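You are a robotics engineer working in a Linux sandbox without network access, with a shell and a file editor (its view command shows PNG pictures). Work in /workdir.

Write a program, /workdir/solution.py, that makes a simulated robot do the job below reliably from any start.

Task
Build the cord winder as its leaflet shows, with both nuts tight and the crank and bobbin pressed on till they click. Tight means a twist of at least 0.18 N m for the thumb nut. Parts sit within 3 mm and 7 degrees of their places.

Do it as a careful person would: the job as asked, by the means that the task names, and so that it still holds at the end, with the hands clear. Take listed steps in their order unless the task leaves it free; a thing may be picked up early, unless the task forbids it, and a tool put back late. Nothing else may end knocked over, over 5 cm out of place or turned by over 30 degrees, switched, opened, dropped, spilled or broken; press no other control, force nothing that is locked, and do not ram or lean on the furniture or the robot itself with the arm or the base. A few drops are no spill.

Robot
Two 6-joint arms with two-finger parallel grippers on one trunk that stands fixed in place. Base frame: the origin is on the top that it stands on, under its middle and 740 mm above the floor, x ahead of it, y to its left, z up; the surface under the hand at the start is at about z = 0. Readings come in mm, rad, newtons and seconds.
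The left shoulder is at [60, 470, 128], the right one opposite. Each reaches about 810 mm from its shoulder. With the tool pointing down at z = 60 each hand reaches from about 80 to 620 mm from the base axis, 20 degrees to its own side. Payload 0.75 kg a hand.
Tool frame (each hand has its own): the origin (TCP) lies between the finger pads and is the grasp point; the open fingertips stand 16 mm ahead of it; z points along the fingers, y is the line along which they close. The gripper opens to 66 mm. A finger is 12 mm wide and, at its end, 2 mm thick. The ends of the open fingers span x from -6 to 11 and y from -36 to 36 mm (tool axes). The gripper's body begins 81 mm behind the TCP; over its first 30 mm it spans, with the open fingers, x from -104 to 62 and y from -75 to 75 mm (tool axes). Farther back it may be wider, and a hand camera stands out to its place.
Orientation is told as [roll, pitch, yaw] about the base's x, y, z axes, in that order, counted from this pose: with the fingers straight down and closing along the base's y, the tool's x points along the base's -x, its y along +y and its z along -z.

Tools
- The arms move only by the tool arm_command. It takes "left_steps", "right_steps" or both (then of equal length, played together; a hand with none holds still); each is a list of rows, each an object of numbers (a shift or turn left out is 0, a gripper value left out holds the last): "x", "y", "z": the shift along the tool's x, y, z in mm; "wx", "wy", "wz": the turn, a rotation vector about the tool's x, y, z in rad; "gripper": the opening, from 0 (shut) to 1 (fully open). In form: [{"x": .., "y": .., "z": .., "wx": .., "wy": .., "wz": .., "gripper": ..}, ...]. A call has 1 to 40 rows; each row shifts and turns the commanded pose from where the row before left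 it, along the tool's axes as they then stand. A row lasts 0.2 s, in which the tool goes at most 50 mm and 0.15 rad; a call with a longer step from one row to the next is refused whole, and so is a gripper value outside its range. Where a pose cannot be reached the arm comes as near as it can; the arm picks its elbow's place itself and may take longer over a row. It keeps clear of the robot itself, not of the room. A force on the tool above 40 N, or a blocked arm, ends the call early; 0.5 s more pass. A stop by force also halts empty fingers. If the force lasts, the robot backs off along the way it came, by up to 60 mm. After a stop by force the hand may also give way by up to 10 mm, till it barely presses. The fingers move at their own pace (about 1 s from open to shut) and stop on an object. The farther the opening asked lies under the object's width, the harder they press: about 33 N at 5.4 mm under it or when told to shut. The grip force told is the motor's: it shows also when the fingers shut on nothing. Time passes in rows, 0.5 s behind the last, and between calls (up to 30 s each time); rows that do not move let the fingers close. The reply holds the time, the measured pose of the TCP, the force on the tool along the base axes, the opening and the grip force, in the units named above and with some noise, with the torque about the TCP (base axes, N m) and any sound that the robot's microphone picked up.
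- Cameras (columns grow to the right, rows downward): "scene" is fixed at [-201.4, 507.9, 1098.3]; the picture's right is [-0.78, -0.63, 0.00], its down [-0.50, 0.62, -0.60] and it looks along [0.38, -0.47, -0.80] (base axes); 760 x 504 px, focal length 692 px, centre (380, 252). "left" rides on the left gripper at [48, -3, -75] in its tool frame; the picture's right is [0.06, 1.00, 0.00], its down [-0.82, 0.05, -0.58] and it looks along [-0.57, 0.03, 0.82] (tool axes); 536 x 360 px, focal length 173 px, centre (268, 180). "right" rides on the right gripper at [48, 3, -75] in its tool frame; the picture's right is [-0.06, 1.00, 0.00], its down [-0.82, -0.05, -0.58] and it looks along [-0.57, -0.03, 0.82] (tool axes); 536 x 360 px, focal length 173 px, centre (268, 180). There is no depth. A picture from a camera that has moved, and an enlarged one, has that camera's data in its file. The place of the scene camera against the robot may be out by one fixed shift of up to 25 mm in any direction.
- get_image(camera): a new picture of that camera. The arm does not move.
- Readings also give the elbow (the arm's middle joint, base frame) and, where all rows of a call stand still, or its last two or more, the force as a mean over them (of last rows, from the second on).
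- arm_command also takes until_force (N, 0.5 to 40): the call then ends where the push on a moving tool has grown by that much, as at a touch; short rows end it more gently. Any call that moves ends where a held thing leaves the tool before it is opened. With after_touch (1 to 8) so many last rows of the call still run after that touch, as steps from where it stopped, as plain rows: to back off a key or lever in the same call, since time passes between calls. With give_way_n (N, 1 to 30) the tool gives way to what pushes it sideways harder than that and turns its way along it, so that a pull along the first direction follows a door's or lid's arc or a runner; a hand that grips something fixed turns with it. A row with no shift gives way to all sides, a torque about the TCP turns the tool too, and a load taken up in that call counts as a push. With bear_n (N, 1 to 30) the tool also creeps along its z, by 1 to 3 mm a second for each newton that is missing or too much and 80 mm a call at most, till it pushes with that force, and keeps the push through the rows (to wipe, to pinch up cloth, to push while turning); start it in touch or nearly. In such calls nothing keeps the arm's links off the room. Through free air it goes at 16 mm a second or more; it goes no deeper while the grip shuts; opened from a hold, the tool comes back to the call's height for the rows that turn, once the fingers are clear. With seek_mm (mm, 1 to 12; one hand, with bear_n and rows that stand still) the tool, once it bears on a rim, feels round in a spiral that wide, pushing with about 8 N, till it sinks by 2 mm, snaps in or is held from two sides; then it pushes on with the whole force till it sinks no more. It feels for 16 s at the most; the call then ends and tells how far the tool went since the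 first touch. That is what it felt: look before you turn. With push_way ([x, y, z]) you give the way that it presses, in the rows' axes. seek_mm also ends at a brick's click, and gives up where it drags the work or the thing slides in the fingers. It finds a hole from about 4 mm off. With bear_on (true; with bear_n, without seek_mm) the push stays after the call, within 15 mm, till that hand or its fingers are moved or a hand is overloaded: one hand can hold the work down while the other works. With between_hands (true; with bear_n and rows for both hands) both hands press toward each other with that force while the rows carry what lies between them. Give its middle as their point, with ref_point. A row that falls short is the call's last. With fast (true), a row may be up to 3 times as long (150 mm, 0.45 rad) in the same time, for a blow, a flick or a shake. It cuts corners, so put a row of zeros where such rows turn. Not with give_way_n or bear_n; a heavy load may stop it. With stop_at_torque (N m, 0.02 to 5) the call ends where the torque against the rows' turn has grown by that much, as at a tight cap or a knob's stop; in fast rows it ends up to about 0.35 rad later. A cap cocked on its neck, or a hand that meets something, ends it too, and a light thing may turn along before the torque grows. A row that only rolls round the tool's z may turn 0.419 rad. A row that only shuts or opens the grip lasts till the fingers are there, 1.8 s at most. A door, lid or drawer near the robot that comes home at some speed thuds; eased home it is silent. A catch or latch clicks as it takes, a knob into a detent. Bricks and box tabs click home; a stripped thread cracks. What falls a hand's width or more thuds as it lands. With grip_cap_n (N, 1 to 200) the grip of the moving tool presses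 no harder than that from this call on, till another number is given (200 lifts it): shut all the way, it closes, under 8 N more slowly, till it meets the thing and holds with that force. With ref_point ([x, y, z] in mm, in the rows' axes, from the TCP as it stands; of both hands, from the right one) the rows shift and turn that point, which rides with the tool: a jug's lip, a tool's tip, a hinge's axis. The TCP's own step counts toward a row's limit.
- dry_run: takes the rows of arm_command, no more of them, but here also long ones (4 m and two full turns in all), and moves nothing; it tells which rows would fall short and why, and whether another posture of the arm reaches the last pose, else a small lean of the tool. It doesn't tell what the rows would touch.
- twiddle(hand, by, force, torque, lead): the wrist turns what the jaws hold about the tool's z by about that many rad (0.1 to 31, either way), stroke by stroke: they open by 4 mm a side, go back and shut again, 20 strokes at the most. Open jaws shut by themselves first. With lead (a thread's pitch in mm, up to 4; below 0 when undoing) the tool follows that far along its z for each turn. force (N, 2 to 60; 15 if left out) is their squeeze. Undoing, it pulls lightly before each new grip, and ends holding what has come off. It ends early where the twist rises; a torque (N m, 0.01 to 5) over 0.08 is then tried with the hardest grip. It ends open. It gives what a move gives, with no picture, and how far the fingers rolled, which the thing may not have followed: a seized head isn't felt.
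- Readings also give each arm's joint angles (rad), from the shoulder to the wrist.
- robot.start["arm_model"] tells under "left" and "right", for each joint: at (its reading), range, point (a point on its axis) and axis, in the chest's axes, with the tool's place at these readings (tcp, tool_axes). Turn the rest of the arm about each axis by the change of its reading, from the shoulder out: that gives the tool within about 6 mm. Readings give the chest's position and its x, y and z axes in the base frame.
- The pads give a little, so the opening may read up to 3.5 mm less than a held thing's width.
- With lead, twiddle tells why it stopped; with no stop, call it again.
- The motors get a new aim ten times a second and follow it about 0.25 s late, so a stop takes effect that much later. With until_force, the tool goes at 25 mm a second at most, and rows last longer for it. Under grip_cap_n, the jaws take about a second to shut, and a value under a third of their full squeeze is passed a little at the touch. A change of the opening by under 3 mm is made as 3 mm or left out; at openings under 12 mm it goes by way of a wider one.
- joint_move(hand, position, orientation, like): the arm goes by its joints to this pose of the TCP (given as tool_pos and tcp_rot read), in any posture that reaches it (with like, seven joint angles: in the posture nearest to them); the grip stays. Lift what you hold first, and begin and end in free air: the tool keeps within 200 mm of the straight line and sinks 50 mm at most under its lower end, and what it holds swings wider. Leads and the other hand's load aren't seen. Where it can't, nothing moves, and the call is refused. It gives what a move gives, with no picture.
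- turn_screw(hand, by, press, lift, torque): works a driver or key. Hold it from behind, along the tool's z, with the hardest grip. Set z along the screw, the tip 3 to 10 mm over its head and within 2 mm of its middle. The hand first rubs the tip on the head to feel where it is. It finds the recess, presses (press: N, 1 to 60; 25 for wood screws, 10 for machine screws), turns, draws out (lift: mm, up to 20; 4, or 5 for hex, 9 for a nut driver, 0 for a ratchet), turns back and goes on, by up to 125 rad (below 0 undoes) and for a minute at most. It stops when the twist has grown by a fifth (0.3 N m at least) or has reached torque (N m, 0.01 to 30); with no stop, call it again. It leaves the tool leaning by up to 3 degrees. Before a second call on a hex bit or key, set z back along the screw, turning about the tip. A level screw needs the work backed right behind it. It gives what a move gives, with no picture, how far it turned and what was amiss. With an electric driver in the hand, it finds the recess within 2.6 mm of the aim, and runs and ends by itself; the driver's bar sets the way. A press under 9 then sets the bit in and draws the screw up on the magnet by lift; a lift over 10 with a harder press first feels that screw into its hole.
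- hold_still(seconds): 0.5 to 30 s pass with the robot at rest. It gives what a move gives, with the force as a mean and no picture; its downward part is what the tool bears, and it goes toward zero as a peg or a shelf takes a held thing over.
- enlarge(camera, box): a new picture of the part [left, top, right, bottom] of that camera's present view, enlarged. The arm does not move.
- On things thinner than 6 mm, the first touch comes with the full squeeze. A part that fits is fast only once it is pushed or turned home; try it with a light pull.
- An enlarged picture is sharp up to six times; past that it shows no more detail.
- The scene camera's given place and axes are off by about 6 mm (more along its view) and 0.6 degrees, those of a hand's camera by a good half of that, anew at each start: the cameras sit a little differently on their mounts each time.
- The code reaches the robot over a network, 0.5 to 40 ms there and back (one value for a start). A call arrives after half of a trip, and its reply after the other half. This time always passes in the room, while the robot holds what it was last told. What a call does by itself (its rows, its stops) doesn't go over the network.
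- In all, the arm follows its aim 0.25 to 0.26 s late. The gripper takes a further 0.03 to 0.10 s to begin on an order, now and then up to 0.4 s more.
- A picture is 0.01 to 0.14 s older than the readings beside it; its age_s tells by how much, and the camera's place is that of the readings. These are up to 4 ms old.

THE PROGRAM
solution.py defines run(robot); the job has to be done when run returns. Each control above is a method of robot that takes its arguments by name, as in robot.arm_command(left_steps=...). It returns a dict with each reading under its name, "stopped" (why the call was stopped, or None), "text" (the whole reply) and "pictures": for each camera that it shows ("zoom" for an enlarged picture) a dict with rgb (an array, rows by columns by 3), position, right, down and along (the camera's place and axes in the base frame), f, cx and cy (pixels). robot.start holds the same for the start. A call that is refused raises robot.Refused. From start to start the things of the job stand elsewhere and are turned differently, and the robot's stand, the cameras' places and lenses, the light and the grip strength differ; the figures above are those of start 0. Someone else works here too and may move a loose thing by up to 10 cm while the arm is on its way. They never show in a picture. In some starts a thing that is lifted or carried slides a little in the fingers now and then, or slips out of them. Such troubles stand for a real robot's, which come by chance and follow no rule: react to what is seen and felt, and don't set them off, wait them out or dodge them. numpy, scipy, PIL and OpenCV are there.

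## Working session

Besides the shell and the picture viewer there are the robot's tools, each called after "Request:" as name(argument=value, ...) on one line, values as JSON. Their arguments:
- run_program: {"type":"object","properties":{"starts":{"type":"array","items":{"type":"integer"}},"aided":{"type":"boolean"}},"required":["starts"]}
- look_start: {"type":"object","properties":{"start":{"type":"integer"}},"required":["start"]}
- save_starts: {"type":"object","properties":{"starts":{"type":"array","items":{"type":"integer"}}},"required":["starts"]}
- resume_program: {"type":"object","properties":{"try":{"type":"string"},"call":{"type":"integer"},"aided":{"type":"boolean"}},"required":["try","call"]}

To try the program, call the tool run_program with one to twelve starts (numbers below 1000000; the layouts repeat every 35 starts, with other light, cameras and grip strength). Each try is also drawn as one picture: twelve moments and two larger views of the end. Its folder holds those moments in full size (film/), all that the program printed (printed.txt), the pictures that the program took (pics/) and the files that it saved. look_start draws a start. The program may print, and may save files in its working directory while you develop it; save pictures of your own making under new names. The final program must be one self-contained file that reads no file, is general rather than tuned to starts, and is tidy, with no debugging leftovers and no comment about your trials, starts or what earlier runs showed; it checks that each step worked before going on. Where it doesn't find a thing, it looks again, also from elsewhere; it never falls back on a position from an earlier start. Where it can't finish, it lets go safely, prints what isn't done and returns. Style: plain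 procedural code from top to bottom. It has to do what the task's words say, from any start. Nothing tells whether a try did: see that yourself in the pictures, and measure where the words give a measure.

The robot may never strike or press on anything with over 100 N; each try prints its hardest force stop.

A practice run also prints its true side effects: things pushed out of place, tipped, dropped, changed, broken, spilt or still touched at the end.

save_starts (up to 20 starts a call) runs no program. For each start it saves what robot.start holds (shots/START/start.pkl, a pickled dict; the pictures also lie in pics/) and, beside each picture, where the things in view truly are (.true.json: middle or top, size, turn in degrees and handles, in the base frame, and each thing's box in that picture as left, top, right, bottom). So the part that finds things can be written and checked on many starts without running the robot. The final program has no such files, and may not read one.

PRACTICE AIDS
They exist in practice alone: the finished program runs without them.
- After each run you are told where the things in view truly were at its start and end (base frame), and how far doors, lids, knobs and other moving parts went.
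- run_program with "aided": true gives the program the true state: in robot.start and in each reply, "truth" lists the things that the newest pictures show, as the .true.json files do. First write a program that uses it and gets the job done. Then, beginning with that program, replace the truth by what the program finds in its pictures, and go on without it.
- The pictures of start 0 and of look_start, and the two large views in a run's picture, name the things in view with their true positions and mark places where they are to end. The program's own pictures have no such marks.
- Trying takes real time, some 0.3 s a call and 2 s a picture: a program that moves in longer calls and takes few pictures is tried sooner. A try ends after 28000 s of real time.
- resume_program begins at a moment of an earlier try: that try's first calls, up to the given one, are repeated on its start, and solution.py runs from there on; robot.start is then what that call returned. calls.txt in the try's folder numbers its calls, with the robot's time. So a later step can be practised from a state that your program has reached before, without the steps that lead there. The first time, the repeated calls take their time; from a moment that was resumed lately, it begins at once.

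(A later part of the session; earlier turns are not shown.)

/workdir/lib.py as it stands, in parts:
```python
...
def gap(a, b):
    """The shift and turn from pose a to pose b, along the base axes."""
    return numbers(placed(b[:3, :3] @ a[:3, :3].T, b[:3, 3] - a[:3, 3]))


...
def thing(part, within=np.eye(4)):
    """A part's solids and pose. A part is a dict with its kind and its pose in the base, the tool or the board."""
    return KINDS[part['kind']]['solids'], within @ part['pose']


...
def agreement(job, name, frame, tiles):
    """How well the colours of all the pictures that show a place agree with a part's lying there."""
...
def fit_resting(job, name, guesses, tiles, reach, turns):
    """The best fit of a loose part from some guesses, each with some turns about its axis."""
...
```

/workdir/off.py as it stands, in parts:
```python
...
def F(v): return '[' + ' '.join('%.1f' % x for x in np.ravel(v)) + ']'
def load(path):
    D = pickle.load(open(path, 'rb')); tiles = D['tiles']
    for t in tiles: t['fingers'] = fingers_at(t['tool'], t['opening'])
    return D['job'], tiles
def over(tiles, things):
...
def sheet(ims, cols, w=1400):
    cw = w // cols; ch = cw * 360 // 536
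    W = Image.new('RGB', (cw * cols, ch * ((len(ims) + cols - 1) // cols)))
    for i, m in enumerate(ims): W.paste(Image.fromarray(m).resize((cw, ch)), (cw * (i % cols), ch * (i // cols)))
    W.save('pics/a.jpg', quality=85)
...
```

Request:
run_program(starts=[10,11,12,14,15,16])

```text
start 10: the program ran to its end; ended at 2277 s after 1648 calls; force stops 0; side effects: none; picture: runs/035_start10/film.png
truly, at the start (base frame, mm): winder base middle [340.0, -159.0, 33.0], turned -92.0 degrees; white bush middle [274.0, -391.0, 4.0], turned -97.0 degrees; white bush middle [139.0, -109.0, 4.0], turned 70.0 degrees; white bush middle [230.0, -257.0, 4.0], turned 69.0 degrees; large gear middle [146.0, -30.0, 27.0], turned 5.0 degrees; medium gear middle [329.0, 152.0, 9.0], turned -2.0 degrees; small gear middle [260.0, 134.0, 28.0], turned 51.0 degrees; black pillar middle [473.0, -237.0, 13.0], turned 154.0 degrees; black pillar middle [202.0, -140.0, 13.0], turned 131.0 degrees; gear cover middle [456.0, -88.0, 15.0], turned -91.0 degrees; cord spool middle [532.0, -381.0, 25.0], turned -9.0 degrees; cord guide middle [322.0, 231.0, 28.0], turned -173.0 degrees; thumb nut middle [306.0, -335.0, 7.0], turned 28.0 degrees; thumb nut middle [122.0, -349.0, 7.0], turned 118.0 degrees; crank middle [119.0, 109.0, 10.0], turned -137.0 degrees; empty bobbin middle [382.0, -371.0, 15.0], turned 40.0 degrees
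truly, at the end (base frame, mm): winder base middle [337.0, -158.0, 33.0], turned -93.0 degrees; large gear middle [341.0, -95.0, 55.0], turned -78.0 degrees; medium gear middle [338.0, -153.0, 37.0], turned -93.0 degrees; small gear middle [336.0, -189.0, 56.0], turned 52.0 degrees; black pillar middle [334.0, -230.0, 33.0], turned 65.0 degrees; black pillar middle [343.0, -40.0, 33.0], turned 48.0 degrees; gear cover middle [338.0, -135.0, 49.0], turned -93.0 degrees; cord spool middle [366.0, -270.0, 45.0], turned -101.0 degrees; cord guide middle [294.0, -266.0, 48.0], turned -93.0 degrees; thumb nut middle [344.0, -40.0, 58.0], turned -54.0 degrees; thumb nut middle [334.0, -230.0, 58.0], turned 4.0 degrees; crank middle [340.0, -113.0, 88.0], turned -93.0 degrees; empty bobbin middle [336.0, -189.0, 70.0], turned -54.0 degrees; pink peg bar middle [286.0, 328.0, 13.0], turned -87.0 degrees; pink peg bar middle [336.0, 324.0, 13.0], turned -92.0 degrees; yellow peg bar middle [386.0, 328.0, 13.0], turned 91.0 degrees
cover: the right arm was stopped in row 6 (right hand): the held thing left the tool; the commanded pose is now the measured one
crank: the crank is not between the fingers
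crank: the crank is not between the fingers
The cord winder is built.

start 11: the program ran to its end; ended at 2018 s after 1485 calls; force stops 0; side effects: none; picture: runs/035_start11/film.png
truly, at the start (base frame, mm): winder base middle [315.0, -128.0, 33.0], turned -89.0 degrees; white bush middle [357.0, -418.0, 4.0], turned -126.0 degrees; white bush middle [203.0, -255.0, 4.0], turned -76.0 degrees; white bush middle [438.0, 42.0, 4.0], turned 173.0 degrees; large gear middle [180.0, -103.0, 27.0], turned 174.0 degrees; medium gear middle [589.0, 148.0, 9.0], turned -134.0 degrees; small gear middle [209.0, 11.0, 28.0], turned 169.0 degrees; black pillar middle [468.0, -293.0, 13.0], turned 142.0 degrees; black pillar middle [412.0, -270.0, 13.0], turned -94.0 degrees; gear cover middle [444.0, -126.0, 15.0], turned -80.0 degrees; cord spool middle [243.0, -510.0, 25.0], turned -125.0 degrees; cord guide middle [439.0, 92.0, 28.0], turned 22.0 degrees; thumb nut middle [158.0, -335.0, 7.0], turned 125.0 degrees; thumb nut middle [264.0, -359.0, 7.0], turned -73.0 degrees; crank middle [319.0, 76.0, 10.0], turned -167.0 degrees; empty bobbin middle [419.0, -356.0, 15.0], turned 29.0 degrees
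truly, at the end (base frame, mm): winder base middle [313.0, -128.0, 33.0], turned -90.0 degrees; white bush middle [313.0, -159.0, 24.0], turned -114.0 degrees; large gear middle [313.0, -65.0, 55.0], turned 89.0 degrees; medium gear middle [313.0, -122.0, 37.0], turned -166.0 degrees; small gear middle [313.0, -159.0, 56.0], turned -95.0 degrees; black pillar middle [312.0, -10.0, 33.0], turned -106.0 degrees; black pillar middle [312.0, -200.0, 33.0], turned -139.0 degrees; gear cover middle [313.0, -104.0, 49.0], turned -90.0 degrees; cord spool middle [347.0, -238.0, 45.0], turned 143.0 degrees; cord guide middle [274.0, -238.0, 48.0], turned -91.0 degrees; thumb nut middle [312.0, -200.0, 58.0], turned 11.0 degrees; thumb nut middle [313.0, -10.0, 58.0], turned 86.0 degrees; crank middle [313.0, -83.0, 88.0], turned -90.0 degrees; empty bobbin middle [313.0, -159.0, 70.0], turned -62.0 degrees; pink peg bar middle [286.0, 328.0, 13.0], turned -87.0 degrees; pink peg bar middle [336.0, 324.0, 13.0], turned -92.0 degrees
crank: the left arm was stopped in row 5 (left hand): the held thing left the tool; the commanded pose is now the measured one
The cord winder is built.

start 12: the program ran to its end; ended at 2111 s after 1544 calls; force stops 0; side effects: none; picture: runs/035_start12/film.png
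truly, at the start (base frame, mm): winder base middle [271.0, -130.0, 33.0], turned -90.0 degrees; white bush middle [367.0, -357.0, 4.0], turned 168.0 degrees; white bush middle [184.0, -151.0, 4.0], turned -90.0 degrees; white bush middle [375.0, -45.0, 4.0], turned -95.0 degrees; large gear middle [135.0, 130.0, 27.0], turned -174.0 degrees; medium gear middle [335.0, 90.0, 9.0], turned -145.0 degrees; small gear middle [459.0, 159.0, 28.0], turned -23.0 degrees; black pillar middle [120.0, -175.0, 13.0], turned 150.0 degrees; black pillar middle [165.0, -39.0, 13.0], turned 80.0 degrees; gear cover middle [439.0, -84.0, 15.0], turned -93.0 degrees; cord spool middle [256.0, -410.0, 25.0], turned 154.0 degrees; cord guide middle [310.0, 216.0, 28.0], turned -94.0 degrees; thumb nut middle [268.0, -515.0, 7.0], turned -115.0 degrees; thumb nut middle [226.0, -325.0, 7.0], turned -53.0 degrees; crank middle [101.0, 6.0, 10.0], turned -12.0 degrees; empty bobbin middle [133.0, -319.0, 15.0], turned 138.0 degrees
truly, at the end (base frame, mm): winder base middle [268.0, -132.0, 33.0], turned -90.0 degrees; large gear middle [268.0, -69.0, 55.0], turned 120.0 degrees; medium gear middle [268.0, -127.0, 37.0], turned -64.0 degrees; small gear middle [269.0, -163.0, 56.0], turned 53.0 degrees; black pillar middle [269.0, -204.0, 33.0], turned -129.0 degrees; black pillar middle [267.0, -14.0, 33.0], turned -179.0 degrees; gear cover middle [268.0, -108.0, 49.0], turned -90.0 degrees; cord spool middle [303.0, -242.0, 45.0], turned 62.0 degrees; cord guide middle [231.0, -243.0, 48.0], turned -89.0 degrees; thumb nut middle [269.0, -204.0, 58.0], turned 42.0 degrees; thumb nut middle [267.0, -14.0, 58.0], turned -154.0 degrees; crank middle [268.0, -87.0, 88.0], turned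 -90.0 degrees; empty bobbin middle [269.0, -163.0, 70.0], turned 50.0 degrees; pink peg bar middle [286.0, 324.0, 13.0], turned -92.0 degrees; pink peg bar middle [236.0, 328.0, 13.0], turned -87.0 degrees; yellow peg bar middle [336.0, 328.0, 13.0], turned 91.0 degrees
second pillar: the pillar is not between the fingers
The cord winder is built.

start 14: the program ran to its end; ended at 1819 s after 1363 calls; force stops 0; side effects: none; picture: runs/035_start14/film.png
truly, at the start (base frame, mm): winder base middle [241.0, -136.0, 33.0], turned 35.0 degrees; white bush middle [490.0, -266.0, 4.0], turned 135.0 degrees; white bush middle [235.0, -339.0, 4.0], turned -62.0 degrees; white bush middle [161.0, -322.0, 4.0], turned -72.0 degrees; large gear middle [197.0, 188.0, 27.0], turned -154.0 degrees; medium gear middle [522.0, 207.0, 9.0], turned 123.0 degrees; small gear middle [412.0, 38.0, 28.0], turned -138.0 degrees; black pillar middle [533.0, -436.0, 13.0], turned 107.0 degrees; black pillar middle [380.0, -375.0, 13.0], turned -19.0 degrees; gear cover middle [440.0, -114.0, 15.0], turned -92.0 degrees; cord spool middle [286.0, -442.0, 25.0], turned 59.0 degrees; cord guide middle [490.0, 144.0, 28.0], turned -20.0 degrees; thumb nut middle [434.0, -304.0, 7.0], turned -70.0 degrees; thumb nut middle [55.0, -214.0, 7.0], turned 39.0 degrees; crank middle [307.0, 98.0, 10.0], turned -114.0 degrees; empty bobbin middle [312.0, -352.0, 15.0], turned -61.0 degrees
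truly, at the end (base frame, mm): winder base middle [239.0, -138.0, 33.0], turned 35.0 degrees; white bush middle [187.0, -174.0, 24.0], turned 136.0 degrees; large gear middle [187.0, -174.0, 55.0], turned -131.0 degrees; medium gear middle [235.0, -142.0, 37.0], turned 112.0 degrees; small gear middle [264.0, -121.0, 56.0], turned -2.0 degrees; black pillar middle [142.0, -206.0, 33.0], turned -2.0 degrees; black pillar middle [298.0, -98.0, 33.0], turned 22.0 degrees; gear cover middle [220.0, -151.0, 49.0], turned 34.0 degrees; cord spool middle [310.0, -48.0, 45.0], turned 93.0 degrees; cord guide middle [351.0, -108.0, 48.0], turned 35.0 degrees; thumb nut middle [142.0, -205.0, 58.0], turned -53.0 degrees; thumb nut middle [298.0, -98.0, 58.0], turned 53.0 degrees; crank middle [202.0, -164.0, 88.0], turned 34.0 degrees; empty bobbin middle [264.0, -121.0, 70.0], turned -31.0 degrees; pink peg bar middle [286.0, 328.0, 13.0], turned -87.0 degrees; teal peg bar middle [236.0, 324.0, 13.0], turned -89.0 degrees
cover: the cover catches on its way down
The cord winder is built.

start 15: the program ran to its end; ended at 1397 s after 1007 calls; force stops 0; side effects: none; picture: runs/035_start15/film.png
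truly, at the start (base frame, mm): winder base middle [321.0, -130.0, 33.0], turned -90.0 degrees; white bush middle [406.0, -107.0, 4.0], turned -95.0 degrees; white bush middle [223.0, -305.0, 4.0], turned -165.0 degrees; white bush middle [378.0, -319.0, 4.0], turned 62.0 degrees; large gear middle [153.0, -106.0, 27.0], turned 65.0 degrees; medium gear middle [446.0, 98.0, 9.0], turned 26.0 degrees; small gear middle [372.0, 89.0, 28.0], turned -41.0 degrees; black pillar middle [576.0, -430.0, 13.0], turned -130.0 degrees; black pillar middle [308.0, -316.0, 13.0], turned -179.0 degrees; gear cover middle [461.0, -112.0, 15.0], turned -89.0 degrees; cord spool middle [406.0, -504.0, 25.0], turned 134.0 degrees; cord guide middle [235.0, 76.0, 28.0], turned 157.0 degrees; thumb nut middle [317.0, -448.0, 7.0], turned 139.0 degrees; thumb nut middle [237.0, -463.0, 7.0], turned -155.0 degrees; crank middle [186.0, 128.0, 10.0], turned -97.0 degrees; empty bobbin middle [478.0, -325.0, 15.0], turned 59.0 degrees
truly, at the end (base frame, mm): winder base middle [376.0, -109.0, 33.0], turned -109.0 degrees; large gear middle [396.0, -49.0, 55.0], turned -4.0 degrees; medium gear middle [377.0, -103.0, 37.0], turned 72.0 degrees; small gear middle [365.0, -138.0, 56.0], turned 145.0 degrees; black pillar middle [353.0, -177.0, 33.0], turned -150.0 degrees; black pillar middle [414.0, 3.0, 33.0], turned 83.0 degrees; gear cover middle [383.0, -87.0, 49.0], turned -109.0 degrees; cord spool middle [406.0, -504.0, 25.0], turned 134.0 degrees; cord guide middle [235.0, 76.0, 28.0], turned 157.0 degrees; thumb nut middle [414.0, 3.0, 59.0], turned 26.0 degrees; thumb nut middle [237.0, -463.0, 7.0], turned -155.0 degrees; empty bobbin middle [478.0, -325.0, 15.0], turned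 59.0 degrees; pink peg bar middle [286.0, 328.0, 13.0], turned -87.0 degrees; pink peg bar middle [336.0, 324.0, 13.0], turned -92.0 degrees; yellow peg bar middle [386.0, 328.0, 13.0], turned 91.0 degrees; loom board middle [329.0, 550.0, 15.0], turned -90.0 degrees
first thumb nut: the right arm was stopped in row 8 (right hand): the held thing left the tool; the commanded pose is now the measured one
first thumb nut: the nut is not between the fingers
first thumb nut: the nut is not between the fingers
first thumb nut: the nut is not between the fingers
first thumb nut: the nut is not between the fingers
first thumb nut: the nut is not between the fingers
Not done: first thumb nut, second thumb nut, bobbin, crank, cord guide, cord spool

start 16: the program ran to its end; ended at 1974 s after 1454 calls; force stops 0; side effects: none; picture: runs/035_start16/film.png
truly, at the start (base frame, mm): winder base middle [292.0, -123.0, 33.0], turned -93.0 degrees; white bush middle [196.0, 74.0, 4.0], turned 152.0 degrees; white bush middle [367.0, -415.0, 4.0], turned -109.0 degrees; white bush middle [84.0, -228.0, 4.0], turned 16.0 degrees; large gear middle [221.0, 164.0, 27.0], turned -97.0 degrees; medium gear middle [417.0, 253.0, 9.0], turned 77.0 degrees; small gear middle [133.0, 165.0, 28.0], turned -122.0 degrees; black pillar middle [427.0, -393.0, 13.0], turned 26.0 degrees; black pillar middle [138.0, -25.0, 13.0], turned -172.0 degrees; gear cover middle [411.0, -75.0, 15.0], turned -90.0 degrees; cord spool middle [246.0, -313.0, 25.0], turned 157.0 degrees; cord guide middle [347.0, 212.0, 28.0], turned 166.0 degrees; thumb nut middle [373.0, -332.0, 7.0], turned 158.0 degrees; thumb nut middle [174.0, -387.0, 7.0], turned 84.0 degrees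; crank middle [372.0, 83.0, 10.0], turned -38.0 degrees; empty bobbin middle [115.0, -152.0, 15.0], turned 15.0 degrees
truly, at the end (base frame, mm): winder base middle [288.0, -125.0, 33.0], turned -93.0 degrees; large gear middle [292.0, -62.0, 55.0], turned 162.0 degrees; medium gear middle [288.0, -119.0, 37.0], turned 164.0 degrees; small gear middle [286.0, -156.0, 56.0], turned -130.0 degrees; black pillar middle [284.0, -196.0, 33.0], turned -57.0 degrees; black pillar middle [295.0, -7.0, 33.0], turned -76.0 degrees; gear cover middle [289.0, -101.0, 49.0], turned -94.0 degrees; cord spool middle [315.0, -237.0, 45.0], turned 64.0 degrees; cord guide middle [243.0, -232.0, 48.0], turned 87.0 degrees; thumb nut middle [295.0, -7.0, 58.0], turned -94.0 degrees; thumb nut middle [283.0, -197.0, 58.0], turned -34.0 degrees; crank middle [291.0, -80.0, 88.0], turned -93.0 degrees; empty bobbin middle [286.0, -156.0, 70.0], turned -81.0 degrees; pink peg bar middle [286.0, 374.0, 13.0], turned -92.0 degrees; pink peg bar middle [236.0, 378.0, 13.0], turned -87.0 degrees; yellow peg bar middle [336.0, 378.0, 13.0], turned 91.0 degrees
crank: the crank is not between the fingers
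The cord winder is built.
```

```bash
cd /workdir; python3 digest.py 035 | cut -c1-900; grep -A62 "DONE cover" runs/035_start15/log.txt | cut -c1-260
```

```text
== runs/035_start10
cal [0.3 0.4 0.4 0.5 0.4 0.5 0.4 0.2 0.3 0.5 0.3 0.3] mounts 0.86 0.85
 b:R b:R b:R largea:R(slid -0 0 -2 -0 -0 5) medgea:L>R smagea:R29(slid -0 0 -4 -0 1 1) firpil:R secpil:R11 cov:R [566/805 drive the right arm was stopped in row 6 (right hand): the held thing left the tool; ] R firthu:R(pin0.37)(0.30) secthu:R29>R(0.28) bob:R(19.3) cra:L26>L34> [1214/1592 grip the crank is not between the fingers] R26>?L34> [1340/1790 grip the crank is not between the fingers] L34>R(23.7) corgui:L11>R corspo:R |  x0 1639/2261
== runs/035_start11
cal [0.5 0.6 1.4 0.5 0.5 0.7 0.4 0.4 0.4 0.3 0.4 0.4] mounts 0.84 0.84
 b:R b:R b:L11>R largea:R medgea:L29x2 smagea:R firpil:R?Rx2 secpil:R cov:R firthu:R(0.31) secthu:R29>R(0.30) bob:R(20.2) cra:L34> [1178/1545 drive the left arm was stopped in row 5 (left hand): the held thing left the tool; ] L>R(pin0.00)(22.1) corgui:L>R corspo:R |  x0 1476/2005
== runs/035_start12
cal [0.5 0.8 0.5 1.8 1.0 0.6 1.2 0.5 2.0 0.8 0.3 0.5 0.4 0.3 0.4 0.3] mounts 0.84 0.87
 b:R(slid 1 -0 2 0 -0 0) b:Rx2 b:R largea:L11 medgea:L29(slid -3 -0 -1 -0 0 -0) smagea:L>R(slid 0 0 -2 1 0 3) firpil:R secpil:R [595/854 grip the pillar is not between the fingers] R11 cov:R11 firthu:R(slid -0 0 -3 1 2 -0)(0.28) secthu:R(0.27) bob:R29>(slid -0 0 -2 0 0 -0)R(pin0.04)(17.5)x2 cra:R26>R26>R34>R(slid 0 1 2 0 -1 0)(pin0.00)(23.2) corgui:L11>R corspo:R |  x0 1535/2096
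== runs/035_start14
cal [0.5 0.7 0.6 0.3 0.9 0.9 0.5 0.5 0.4 0.5 0.3 0.7] mounts 0.86 0.85
 b:R b:R20 b:R20 largea:L>R medgea:L29 smagea:R20(slid -0 -0 -1 -0 0 -9) firpil:R secpil:R cov:R(slid -0 0 2 0 -0 0) [603/854 lower the cover catches on its way down]  firthu:R(0.30) secthu:R(0.35) bob:R(pin0.08)(17.5)x2 cra:L26>L43>R(24.6) corgui:L>R corspo:R |  x0 1354/1804
== runs/035_start15
cal [0.7 0.6 0.8 1.9 0.9 0.9 0.3 0.2 0.6 0.6 0.3 0.3] mounts 0.84 0.86
 b:R b:R b:R largea:R medgea:L>R smagea:L>R(slid 0 0 -2 -0 -0 -2) firpil:R secpil:R cov:R(slid 0 0 0 4 -0 -0)x2 | R [697/988 drive the right arm was stopped in row 8 (right hand): the held thing left the tool; ] R [818/1150 regrip the nut is not between the fingers]  [858/1199 regrip the nut is not between the fingers]  [898/1252 regrip the nut is not between the fingers]  [947/1312 regrip the nut is not between the fingers]  [997/1378 regrip the nut is not between the fingers]  x1 997/1378
== runs/035_start16
cal [0.6 0.4 1.8 1.0 0.5 1.0 0.6 0.4 0.3 0.4 0.6 0.3] mounts 0.83 0.83
 b:R b:R b:R11 largea:L20x3 medgea:L29 smagea:R29(slid 0 1 -0 0 -0 4) firpil:R secpil:R cov:R11 firthu:R(0.29) secthu:R29>R(0.30) bob:R(20.1) cra:L>R34> [1126/1454 grip the crank is not between the fingers] R34>R(24.9) corgui:L>R corspo:R |  x0 1445/1959
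683/961 DONE cover cpu 108
683/961 checkpoint 683
683/961 choose first thumb nut [326.5 -446.0 6.0] score 1.56 right lean -0 direct 1s
686/969  find ('[-0.0 0.8 -0.3]', 'sup 0.66 score 1.56')
692/981   poise miss 0.61 calls 2
694/983   dip left -0.1 calls 2 force [-2.0 -0.4 2.3] off [-0.5 -0.6
695/984   shut to 24.7 force 32.8
697/988    >> arm_command stopped in row 8 (right hand): the held thing left the tool; the commanded pose is now the measured one | left [271.1, 389.5, 198.4] [-0.08, -0.007, -0.314] open 31.5 right [317.8, -447.9, 115.1] [-0.014, 0.037, -0.003] open 0.0
697/988 !! drive the right arm was stopped in row 8 (right hand): the held thing left the tool; the commanded pose is now the measured one
697/988 checkpoint 697
711/1004   seek [328.4 -128.5 -89.7]
717/1011   base True 0.84/0.61 d [-1.1 0.1 0.0]
719/1012  on_pin None sup 0.15 d [0.2 -0.0 -2.3 0.2 0.3 0.4]
768/1060 stock 15s spool[416.3 -501.0]1.73 bobbin[487.7 -321.5]1.68 crank[191.7 130.9]1.63* nut[246.4 -460.9]1.62 nut[329.8 -393.7]1.62 guide[241.1 78.8]1.53
768/1060 choose first thumb nut [329.8 -393.7 6.0] score 1.62 right lean -0 direct 1s
772/1087  find ('[-0.0 0.3 -2.8]', 'sup 0.57 score 1.46')
777/1096   poise miss 0.55 calls 1
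778/1097   dip left 0.5 calls 1 force [-3.9 -1.2 0.3] off [-0.8 0.2
779/1098   shut to 24.3 force 33.1
783/1103   load sup 0.56 d [0.7 0.1 0.5 0.4 -2.1 -0.4] held [0.1 0.0 21.8] open 24.3
790/1114   base True 0.83/0.60 d [0.2 0.1 -0.1]
792/1116   load sup 0.56 d [-0.1 0.0 0.1 -0.2 0.5 -0.1] held [-0.0 -0.0 21.7] open 24.3
794/1117   pin sup 0.48 d [-0.1 -0.2 0.0 0.0 0.0 0.0]
798/1121   load sup 0.56 d [-0.1 -0.0 -0.2 -0.0 0.1 -0.0] held [-0.1 -0.1 21.9] open 24.3
802/1132   poise miss 0.57 calls 4
807/1137   dip left -1.0 calls 5 force [-4.4 -11.4 -1.2] off [-1.4 0.1 
809/1138   load sup 0.58 d [0.0 -0.0 0.0 0.0 0.0 -0.0] held [-0.1 -0.0 21.9] open 24.3
809/1138   entered nut right off [-1.3 0.1] tilt 0.8
814/1144   tw -3 3 0 -3 -3
818/1150 !! regrip the nut is not between the fingers
818/1150 checkpoint 818
833/1170   seek [327.9 -128.0 -89.5]
839/1178   base True 0.85/0.36 d [-0.1 0.2 -0.1]
841/1179  on_pin [0.1 0.5 -4.9 -0.6 0.0 -1.8] sup 0.28 d [-0.2 0.4 -0.6 -0.8 0.1 -2.5]
846/1187   poise miss 0.37 calls 1
848/1189   dip left 0.5 calls 2 force [-3.4 -5.5 3.3] off [0.7 0.4 
849/1190   shut to 24.3 force 33.2
854/1194   tw 1 3 1 2 6
858/1199 !! regrip the nut is not between the fingers
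858/1199 checkpoint 858
874/1222   seek [330.6 -122.2 -90.8]
880/1230   base True 0.84/0.33 0.54/0.13 0.45/0.17 0.49/0.28 0.84/0.33 0.53/0.11 0.46/0.32 0.40/0.26 0.52/0.27 0.52/0.07 0.54/0.25 0.56/0.22 0.59/0.25 0.84/0.34 0.67/0.20 0.67/0.20 0.55/0.00 0.56/0.01 0.50/0.11 d [-0.4 0.4 0.1]
882/1232  on_pin [0.3 -0.1 -5.1 -0.0 0.1 -0.2] sup 0.35 d [-0.7 -0.0 -2.8 -0.4 0.1 -2.3]
887/1240   poise miss 0.80 calls 1
888/1241   dip left 0.4 calls 1 force [-4.9 -10.1 0.5] off [0.8 0.8 
889/1242   shut to 24.7 force 33.2
894/1246   tw 2 5 2 1 4
898/1252 !! regrip the nut is not between the fingers
898/1252 checkpoint 898
913/1272   seek [357.7 -82.1 -93.7]
919/1278   base True 0.76/0.36 0.46/0.16 0.41/0.25 0.46/0.35 0.77/0.36 0.77/0.36 0.42/0.09 0.34/0.14 0.33/0.06 0.33/0.15 0.47/0.20 0.47/0.21 0.47/0.22 0.77/0.36 0.77/0.37 0.48/0.12 0.44/0.15 0.43/0.08 0.44/0.02 d [-0.2 -0.2 -0.2]
921/1280  on_pin [-0.2 0.8 -4.9 -0.5 -0.9 0.8] sup 0.31 d [0.3 -1.2 -1.0 1.0 -0.2 -0.1]
928/1294   poise miss 1.01 calls 3
930/1296   dip left 0.4 calls 2 force [-5.5 -11.6 2.1] off [-0.6 -1.1
931/1297   shut to 24.3 force 32.8
943/1306   tw 4 8 7 8 9 10 7 6 7 -1 5 8
947/1312 !! regrip the nut is not between the fingers
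947/1312 checkpoint 947
964/1339   seek [374.7 -76.8 -101.4]
970/1345   base True 0.84/0.39 d [-1.2 -1.2 0.1]
972/1346  on_pin [0.4 0.6 -4.5 0.2 -0.1 -2.4] sup 0.35 d [-0.2 0.0 -1.1 -0.4 -0.5 -0.2]
977/1355   poise miss 1.12 calls 1
981/1358   dip left 0.4 calls 4 force [4.4 -4.9 9.7] off [-0.2 -1.5
```

```bash
cd /workdir/runs/035_start15 && ls *.jpg | awk -F_ '{n=substr($1,2)+0; if (n>690 && n<900) print}' | tr '\n' ' '; ls *.pkl | tr '\n' ' '; cd /workdir; cat sheet.sh; cat > t36.py <<'E'
from off import *
ims=[np.array(Image.open('runs/035_start15/'+f).convert('RGB')) for f in ('v0783_load.jpg','v0798_load.jpg','v0809_load.jpg','v0841_seated.jpg')]
for f in 'err_818_1','err_858_1':
    job,t=load('runs/035_start15/%s.pkl'%f); ims.append(t[0]['rgb'])
sheet(ims,3,1500)
E
python3 t36.py
```

```text
v0717_board.jpg v0719_seated.jpg v0783_load.jpg v0790_board.jpg v0792_load.jpg v0794_pin.jpg v0798_load.jpg v0809_load.jpg v0839_board.jpg v0841_seated.jpg v0880_board.jpg v0882_seated.jpg ck_137.pkl ck_182.pkl ck_231.pkl ck_278.pkl ck_322.pkl ck_406.pkl ck_483.pkl ck_533.pkl ck_582.pkl ck_683.pkl ck_697.pkl ck_818.pkl ck_858.pkl ck_898.pkl ck_947.pkl err_697_0.pkl err_697_1.pkl err_818_0.pkl err_818_1.pkl err_858_0.pkl err_858_1.pkl err_898_0.pkl err_898_1.pkl err_947_0.pkl err_947_1.pkl err_997_0.pkl err_997_1.pkl seated_719_0.pkl seated_719_1.pkl stock_137.pkl stock_768.pkl #!/bin/bash
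# sheet.sh cols files... -> pics/a.jpg
python3 - "$@" <<'PY'
import sys
from PIL import Image
c=int(sys.argv[1]); ims=[Image.open(n).convert('RGB') for n in sys.argv[2:]]
w=1200//c; ims=[m.resize((w,m.height*w//m.width)) for m in ims]; h=max(m.height for m in ims)
W=Image.new('RGB',(w*c,h*((len(ims)+c-1)//c)))
for i,m in enumerate(ims): W.paste(m,(w*(i%c),h*(i//c)))
W.save('/workdir/pics/a.jpg',quality=85)
PY
```

View /workdir/pics/a.jpg

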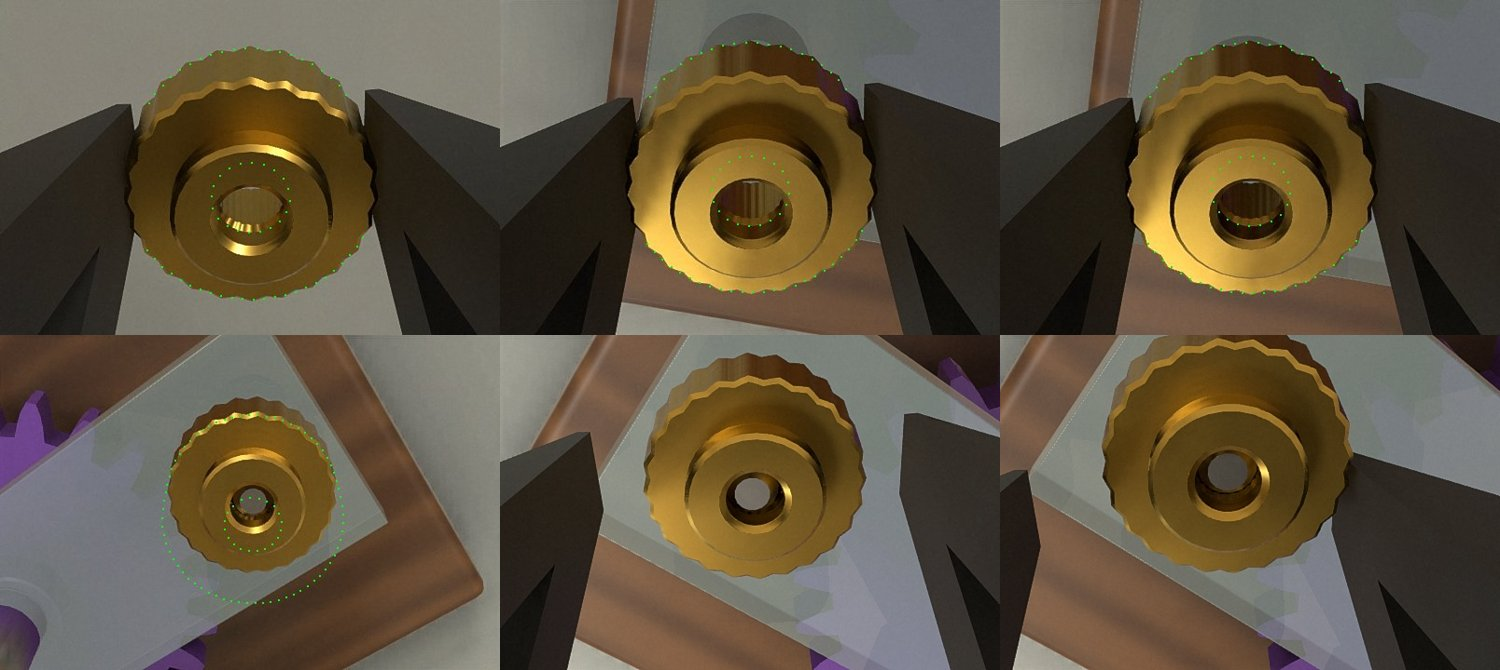

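```bash
cd /workdir && for f in runs/0[23]*/log.txt; do grep -H -B3 "left the tool; the commanded pose is now the measured one |\|has slipped\|does not sit in the fingers" $f | cut -c1-40,100-330 | grep -v "^--" | awk '{print}' | sed 's/the commanded pose is now the measured one//' | tail -8; done 2>/dev/null | grep -v "checkpoint" | cut -c1-250 | head -60; python3 digest.py 033 | grep -o "(slid[^)]*)" | tr '\n' ' '; python3 digest.py 034 8 9 13 | cut -c1-700
```

```text
runs/030_start0/log.txt-557/762    >> ar
runs/030_start0/log.txt-558/764    >> ar
runs/030_start0/log.txt-559/768    >> ar
runs/030_start0/log.txt:563/769 !! sight
runs/030_start0/log.txt-573/783    >> ar
runs/030_start0/log.txt-574/785    >> ar
runs/030_start0/log.txt-575/789    >> ar
runs/030_start0/log.txt:579/790 !! sight
runs/031_start5/log.txt-569/802   poise 
runs/031_start5/log.txt-571/804   dip le
runs/031_start5/log.txt-572/806   shut t
runs/031_start5/log.txt:574/810    >> art the tool;  | left [271.3, 403.3, 200.8] [0.002, 0.033, -0.311] open 31.7 right [452.3, -29.0, 111.4] [0.035, -0.356, 1.524] open 0.0
runs/033_start0/log.txt-1225/1652   pois
runs/033_start0/log.txt-1228/1655   dip 
runs/033_start0/log.txt-1229/1656   shut
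runs/033_start0/log.txt:1231/1661    >> eft the tool;  | left [271.8, 395.4, 201.0] [-0.07, 0.023, -0.316] open 31.8 right [200.3, -338.5, 155.8] [-0.004, 0.209, 1.056] open 0.0
runs/033_start8/log.txt-942/1232   dip l
runs/033_start8/log.txt-943/1234   shut 
runs/033_start8/log.txt-947/1237   shut 
runs/033_start8/log.txt:954/1244    >> at the tool;  | left [357.9, 54.2, 68.3] [0.038, 0.028, 0.316] open 0.0
runs/033_start8/log.txt-984/1285   dip l
runs/033_start8/log.txt-985/1286   shut 
runs/033_start8/log.txt-993/1293   shut 
runs/033_start8/log.txt:997/1296    >> at the tool;  | left [366.1, 52.2, 68.6] [0.038, -0.002, 0.997] open 0.0
runs/035_start10/log.txt-563/800   poise
runs/035_start10/log.txt-564/801   dip l
runs/035_start10/log.txt-565/803   shut 
runs/035_start10/log.txt:566/805    >> aft the tool;  | left [283.0, 405.1, 200.4] [0.045, 0.002, -0.321] open 31.8 right [452.9, -89.9, 45.2] [0.073, -0.045, 1.416] open 0.0
runs/035_start11/log.txt-1174/1540   poi
runs/035_start11/log.txt-1175/1540   dip
runs/035_start11/log.txt-1176/1542   shu
runs/035_start11/log.txt:1178/1545    >>eft the tool;  | left [294.2, 81.0, 78.8] [-0.021, -0.562, -1.393] open 0.0
runs/035_start15/log.txt-692/981   poise
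runs/035_start15/log.txt-694/983   dip l
runs/035_start15/log.txt-695/984   shut 
runs/035_start15/log.txt:697/988    >> aft the tool;  | left [271.1, 389.5, 198.4] [-0.08, -0.007, -0.314] open 31.5 right [317.8, -447.9, 115.1] [-0.014, 0.037, -0.003] open 0.0
(slid -0 1 2 0 -0 -0) (slid 1 -0 2 -1 -0 -0) (slid -2 1 -4 8 -8 -4) (slid -0 -0 0 -1 0 4) (slid 0 1 4 0 -0 -0) (slid 0 1 2 0 -0 0) (slid -0 1 -1 -7 2 1) (slid -0 -0 0 0 0 7) (slid -1 -0 -4 -0 1 -0) == runs/034_start8
cal [0.5 0.3 0.6 0.6 1.6 0.6 0.4 0.4 0.3 0.2 0.2 0.3] mounts 0.85 0.86
 b:R b:R b:R11 largea:L11 medgea:L29 smagea:L>R firpil:R11 secpil:R cov:R(slid 0 0 0 4 -0 -0)(pin0.39)x5 firthu:R11>L(0.29)x2 secthu:R29>R(0.28) bob:R(16.9) cra:L50>R(28.2) corgui:R corspo:R |  x0 1448/1912
== runs/034_start9
cal [0.3 0.6 1.6 1.5 0.6 0.7 0.4 0.4 0.4 0.3 0.2 0.2] mounts 0.85 0.84
 b:R b:R b:R largea:L20 medgea:R smagea:L29>?L11>R(slid -1 1 2 0 0 0) firpil:R11 secpil:R cov:R11(slid -0 1 2 0 -0 -0) firthu:R(0.32) secthu:R(0.31) bob:R29>R(20.3) cra:L34>R(25.9) corgui:L>(slid -3 -2 2 -0 -0 -6)R corspo:R |  x0 1291/1754
== runs/034_start13
cal [0.7 0.4 2.1 0.4 0.8 0.3 0.8 0.5 0.4 0.4 0.4 0.3] mounts 0.87 0.83
 b:R b:R b:R largea:L29x2 medgea:L>R smagea:L>R(slid 0 -0 0 0 0 9)x2 firpil:R secpil:R20 cov:R firthu:R(0.29) secthu:R(0.28) bob:R(22.8) cra:L43>R(26.5) corgui:L>(slid -0 -0 -2 -0 0 -0)R corspo:R29(pin0.00) |  x0 1402/1918
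```

```bash
cd /workdir && grep -B7 -A1 "not between the fingers" runs/035_start10/log.txt runs/035_start12/log.txt runs/035_start16/log.txt runs/034_start10/log.txt -h | cut -c1-150; cat > t36.py <<'E'
from off import *
ims=[]
for r,n,k in ('035_start10',1214,'crank'),('035_start10',1340,'crank'),('035_start16',1126,'crank'),('035_start12',595,'pillar'),('034_start10',151,'bush'):
    for i in 0,1:
        job,t=load('runs/%s/err_%d_%d.pkl'%(r,n,i)); ims+=over(t[:1],[thing(p) for p in job['loose'] if p['kind']==k])
sheet(ims,4,1600)
E
python3 t36.py
```

```text
1190/1544   load sup 0.62 d [0.4 0.8 -0.7 -0.3 0.3 0.8] held [25.4 -38.8 19.1] open 15.6
1194/1558   load sup 0.63 d [-0.1 0.0 0.0 0.0 0.3 -0.1] held [25.5 -38.7 19.1] open 15.6
1200/1569   poise miss 1.28 calls 1
1203/1572   dip left 0.5 calls 3 force [-1.7 4.6 4.2] off [-0.9 -0.3 
1207/1578  set down [193.2 -0.3 10.6]
1207/1578 choose crank [199.3 24.3 9.1] score 1.50 left lean 34 relay 3s
1210/1586  find ('[-0.1 0.5 -0.3]', 'sup 0.66 score 1.59')
1214/1592 !! grip the crank is not between the fingers
1214/1592 checkpoint 1214
--
1238/1622  on_pin None sup 0.11 d [-0.4 -0.0 0.0 -0.0 0.9 0.2]
1281/1667 stock 20s spool[532.7 -383.1]1.68 guide[322.0 227.2]1.47 crank[466.3 -45.0]1.43*
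1281/1667 choose crank [466.3 -45.0 10.5] score 1.43 right lean 26 relay 2s
1290/1703  find None
1333/1748 stock 29s spool[532.5 -384.2]1.66 guide[322.0 227.4]1.57 crank[198.4 25.7]1.53*
1333/1748 choose crank [198.4 25.7 10.5] score 1.53 left lean 34 relay 32s
1336/1784  find ('[0.9 -1.0 -1.8]', 'sup 0.67 score 1.61')
1340/1790 !! grip the crank is not between the fingers
1340/1790 checkpoint 1340
--
532/760   lowered to 0.2 calls 4 force [-1.2 -3.2 -1.3]
538/766  on_pin [-0.4 0.3 0.6 -0.2 0.1 -1.6] sup 0.61 d [-0.3 -0.4 0.6 -0.1 -0.2 -1.6]
538/766 DONE first pillar cpu 108
538/766 checkpoint 538
587/812 stock 22s bobbin[135.7 -320.7]1.70 spool[259.8 -411.1]1.67 crank[101.0 4.5]1.66* nut[228.1 -325.6]1.64 cover[440.9 -83.7]1.64 nut[272.2 -516.4
587/812 choose second pillar [122.3 -176.1 12.6] score 1.38 right lean -0 direct 24s
591/848  find ('[0.1 0.1 0.4]', 'sup 0.63 score 1.32')
595/854 !! grip the pillar is not between the fingers
595/854 checkpoint 595
--
1098/1396   load sup 0.77 d [0.7 0.3 0.5 0.1 0.7 -0.7] held [27.9 -37.7 6.6] open 15.2
1101/1403   load sup 0.76 d [-0.0 -0.1 -0.0 0.1 0.1 0.0] held [27.8 -37.7 6.6] open 15.2
1107/1414   poise miss 0.82 calls 1
1113/1419   dip left 0.8 calls 6 force [-0.8 2.4 9.2] off [-1.1 -0.0
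1117/1425  set down [154.8 65.7 10.7]
1117/1425 choose crank [161.1 41.2 9.3] score 1.50 right lean 34 relay 4s
1122/1447  find ('[-0.3 1.1 0.1]', 'sup 0.66 score 1.60')
1126/1454 !! grip the crank is not between the fingers
1126/1454 checkpoint 1126
--
143/158 cal [0.5 0.4 0.2 0.8 0.4 0.6 0.3 0.4 0.5 0.3 0.3 0.2] mounts 0.86 0.85
143/158 stock 34s bobbin[382.5 -375.0]1.66 spool[533.1 -384.4]1.66 cover[456.5 -91.9]1.66 large[145.5 -33.5]1.65 crank[381.9 440.5]1.63* nut[122.3 -35
143/158 ready [340.7 -162.9 0.0 -0.0 -0.0 -92.4]
143/158 checkpoint 143
143/158 choose bush for the large gear [230.3 -260.2 4.1] score 1.40 right lean -0 direct 2s
147/198  find ('[0.3 -0.9 -0.5]', 'sup 0.64 score 1.47')
151/205 !! grip the bush is not between the fingers
151/205 checkpoint 151
```

View /workdir/pics/a.jpg

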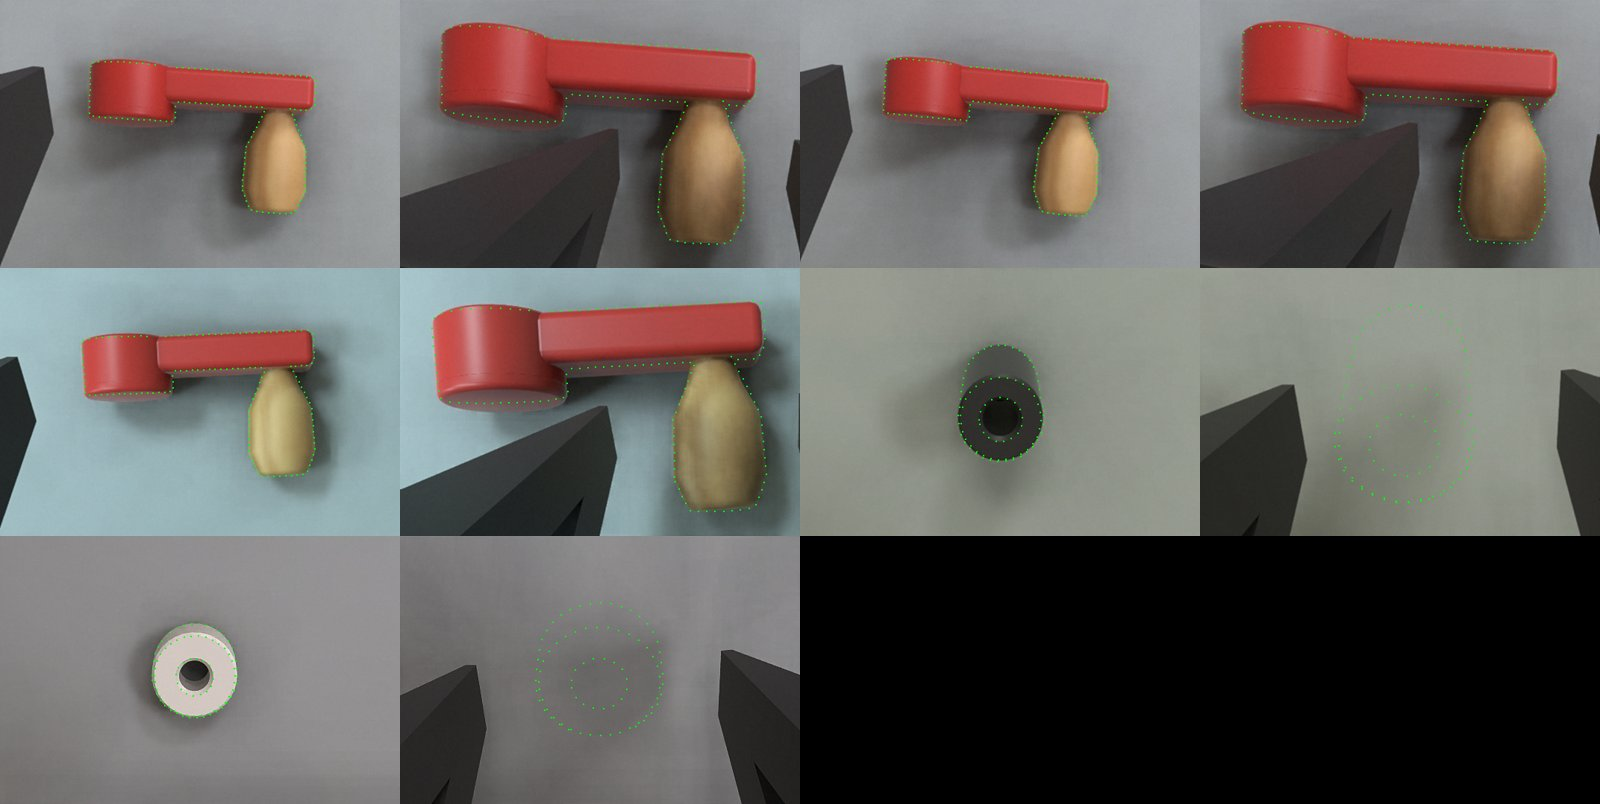

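```bash
cd /workdir && cat > t36.py <<'E'
from off import *
for r,n,k in ('035_start10',1214,'crank'),('035_start10',1340,'crank'),('035_start16',1126,'crank'),('035_start12',595,'pillar'),('034_start10',151,'bush'):
    job,t=load('runs/%s/err_%d_1.pkl'%(r,n))
    for p in job['loose']:
        if p['kind']==k:
            fr,s=fit_resting(job,k,[p['pose']],t,3,1)
            if agreement(job,k,fr,t) or s: print(k,'%.2f %.2f'%(s,agreement(job,k,fr,t)),F(gap(p['pose'],fr)*[1,1,1,57,57,57]))
E
python3 t36.py; grep -A32 "choose cover" runs/035_start14/log.txt | cut -c1-170; grep -A45 "choose cover" runs/035_start11/log.txt | grep -v "load sup" | cut -c1-170 | head -12;  grep -A60 "choose cover" runs/034_start8/log.txt | cut -c1-170 | sed '/DONE/q'
```

```text
crank 0.49 0.92 [-0.2 -0.0 1.3 -3.3 6.8 -0.7]
crank 0.50 0.92 [-0.5 0.1 1.8 -4.0 6.7 -0.5]
crank 0.44 0.92 [1.0 0.5 1.5 5.6 -1.8 -1.6]
bush 0.03 0.00 [-1.6 0.8 -0.1 0.0 0.0 0.4]
538/774 choose cover [440.3 -118.7 15.2] score 1.62 right lean -0 direct 0s
543/783  find ('[0.1 -0.2 -0.2]', 'sup 0.76 score 1.66')
550/794   poise miss 0.48 calls 1
553/796   dip left 0.6 calls 3 force [-0.9 0.0 2.6] off [-0.0 0.0
554/798   shut to 39.0 force 32.6
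560/803   load sup 0.69 d [-0.1 0.3 2.1 0.2 -0.2 0.0] held [2.3 -0.1 10.5] open 39.0
566/812   base True 0.83/0.59 d [0.2 0.2 -0.1]
570/813   load sup 0.76 d [0.1 0.1 0.1 -0.1 -0.0 -0.0] held [2.2 -0.1 10.4] open 39.0
574/814   pin sup 0.67 d [-0.1 0.0 0.0 -0.2 -0.1 -0.2]
580/820   load sup 0.75 d [-0.0 -0.0 -0.0 -0.1 -0.1 0.0] held [2.2 -0.1 10.4] open 39.0
584/831   poise miss 0.21 calls 4
590/837   dip left 0.5 calls 6 force [0.9 0.8 2.2] off [0.4 -0.0
594/838   load sup 0.74 d [-0.1 -0.1 0.1 -0.0 0.0 0.0] held [2.3 -0.1 10.3] open 39.0
594/838   entered cover right off [0.7 -0.3 0.7 0.1] tilt 1.1
603/854 !! lower the cover catches on its way down
603/854 checkpoint 603
618/870   seek [241.5 -138.8 34.5]
624/875   base True 0.85/0.69 d [-0.3 -0.0 -0.1]
628/876  on_pin [0.5 0.6 2.9 -0.2 1.3 -0.1] sup 0.59 d [1.0 1.1 -7.5 0.5 -1.5 -0.5]
636/888   poise miss 1.11 calls 2
639/890   dip left -2.0 calls 3 force [-1.6 -4.9 0.9] off [-0.1 -0.2
640/892   shut to 39.0 force 33.0
642/894   lowered to 0.5 calls 2 force [-0.2 -1.6 0.5]
650/901  on_pin [0.5 0.5 0.3 -0.1 -0.0 -0.1] sup 0.80 d [0.1 0.7 0.3 -0.0 -0.1 -0.1]
650/901 DONE cover cpu 102
650/901 checkpoint 650
650/901 choose first thumb nut [433.8 -308.9 6.1] score 1.61 right lean -0 direct 1s
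653/908  find ('[-0.3 0.5 -0.2]', 'sup 0.68 score 1.60')
658/917   poise miss 0.25 calls 1
660/919   dip left -0.9 calls 2 force [-3.6 -1.5 0.3] off [0.5 0.3 
661/920   shut to 24.3 force 32.8
665/925   load sup 0.72 d [-0.1 -0.3 0.3 0.1 0.1 0.0] held [-0.1 0.0 18.8] open 24.3
671/932   base True 0.85/0.66 d [0.2 0.1 -0.0]
651/936 choose cover [451.2 -130.1 15.1] score 1.65 right lean -0 direct 0s
656/942  find ('[-0.5 1.2 -0.6]', 'sup 0.78 score 1.68')
665/958   poise miss 0.61 calls 3
667/959   dip left -1.0 calls 2 force [-1.4 -1.2 2.7] off [-0.6 0.0
668/961   shut to 38.9 force 33.1
680/972   base True 0.83/0.56 d [-0.3 0.1 -0.0]
688/974   pin sup 0.64 d [0.1 0.1 0.1 -0.1 0.0 0.1]
698/990   poise miss 0.61 calls 4
704/996   dip left 0.3 calls 6 force [-2.4 -2.3 1.2] off [0.9 0.8
708/997   entered cover right off [1.0 1.0 1.0 0.6] tilt 0.9
710/1000   lowered to 0.2 calls 2 force [-3.5 -6.3 0.2]
718/1006  on_pin [-0.2 0.6 0.3 0.4 -0.1 -0.2] sup 0.81 d [0.6 0.2 0.3 -0.1 -0.4 -0.2]
554/789 choose cover [444.8 -107.2 14.6] score 1.64 right lean -0 direct 0s
560/801  find ('[-0.2 -0.2 -0.3]', 'sup 0.78 score 1.68')
567/812   poise miss 0.22 calls 1
569/813   dip left 0.2 calls 2 force [0.7 -0.3 2.5] off [-0.4 -0.4
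570/815   shut to 39.0 force 33.1
576/820   load sup 0.75 d [-0.1 0.3 0.4 0.2 -0.1 -0.0] held [2.1 0.0 11.8] open 39.0
582/825   base True 0.84/0.53 d [0.2 0.3 -0.1]
586/826   load sup 0.77 d [-0.0 -0.0 0.1 -0.1 0.0 -0.0] held [2.1 0.1 11.7] open 39.0
590/828   pin sup 0.64 d [-0.0 0.0 -0.9 -0.1 0.2 0.0]
596/833   load sup 0.77 d [-0.0 -0.0 0.0 -0.0 -0.0 -0.0] held [2.2 0.1 11.7] open 39.0
602/850   poise miss 0.79 calls 6
607/854   dip left -0.6 calls 5 force [-4.1 -7.3 -0.8] off [0.8 1.0 
611/855   load sup 0.67 d [0.0 0.3 0.2 3.8 -0.1 -0.1] held [1.9 0.1 11.5] open 39.0
619/862   base True 0.83/0.49 d [-0.0 -0.2 0.0]
623/863   load sup 0.77 d [0.0 0.0 0.0 0.0 -0.1 -0.0] held [1.9 0.1 11.5] open 39.0
627/864   pin sup 0.48 d [0.0 0.5 -0.8 0.0 0.1 0.9]
633/870   load sup 0.77 d [-0.0 0.0 0.0 -0.0 -0.0 0.0] held [1.9 0.1 11.4] open 39.0
635/875   poise miss 0.47 calls 2
637/877   dip left 11.9 calls 2 force [-5.1 -9.8 7.2] off [-1.7 0.4 
645/883   base True 0.81/0.42 d [0.6 -0.9 -0.9]
649/885   load sup 0.77 d [0.0 0.0 0.0 0.5 -0.1 -0.0] held [1.9 0.1 11.4] open 39.0
653/886   pin sup 0.48 d [-0.8 0.4 -0.5 0.0 0.1 0.4]
659/892   load sup 0.75 d [0.0 0.0 -0.0 0.0 -0.0 0.0] held [1.8 0.1 11.5] open 39.0
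663/903   poise miss 0.69 calls 4
665/904   dip left 12.5 calls 2 force [-5.1 -8.3 4.8] off [-2.1 0.2 
673/911   base True 0.83/0.50 d [0.2 -0.5 -0.5]
677/912   load sup 0.76 d [0.0 0.0 0.0 0.0 0.0 -0.0] held [1.8 0.1 11.4] open 39.0
681/913   pin sup 0.43 d [-0.0 0.7 -0.6 0.1 -0.0 0.6]
687/919   load sup 0.77 d [-0.0 -0.0 0.0 0.0 0.0 -0.0] held [1.9 0.1 11.4] open 39.0
689/924   poise miss 0.38 calls 2
692/927   dip left 12.2 calls 3 force [-4.1 -6.5 4.6] off [-0.8 0.6 
700/933   base True 0.83/0.47 d [0.1 -1.2 -0.6]
704/934   load sup 0.77 d [0.0 0.0 -0.0 0.1 -0.0 -0.0] held [1.8 0.1 11.4] open 39.0
708/935   pin sup 0.39 d [-0.0 0.6 -0.5 0.0 -0.1 0.4]
714/941   load sup 0.77 d [0.0 -0.0 0.0 -0.0 0.0 -0.0] held [1.9 0.1 11.4] open 39.0
721/960   poise miss 0.95 calls 7
725/964   dip left -1.5 calls 4 force [-2.0 -6.4 0.1] off [1.5 0.2
729/965   load sup 0.72 d [0.0 0.0 -0.1 0.0 -0.0 -0.0] held [1.8 0.1 11.5] open 39.0
729/965   entered cover right off [0.7 0.7 0.7 0.8] tilt 1.0
730/966   lowered to 0.4 calls 1 force [-1.7 -2.5 -1.4]
738/974  on_pin [-0.3 -0.7 -0.2 -0.0 -0.2 0.0] sup 0.82 d [-0.7 0.3 -0.2 -0.2 0.0 0.0]
738/974 DONE cover cpu 79
```

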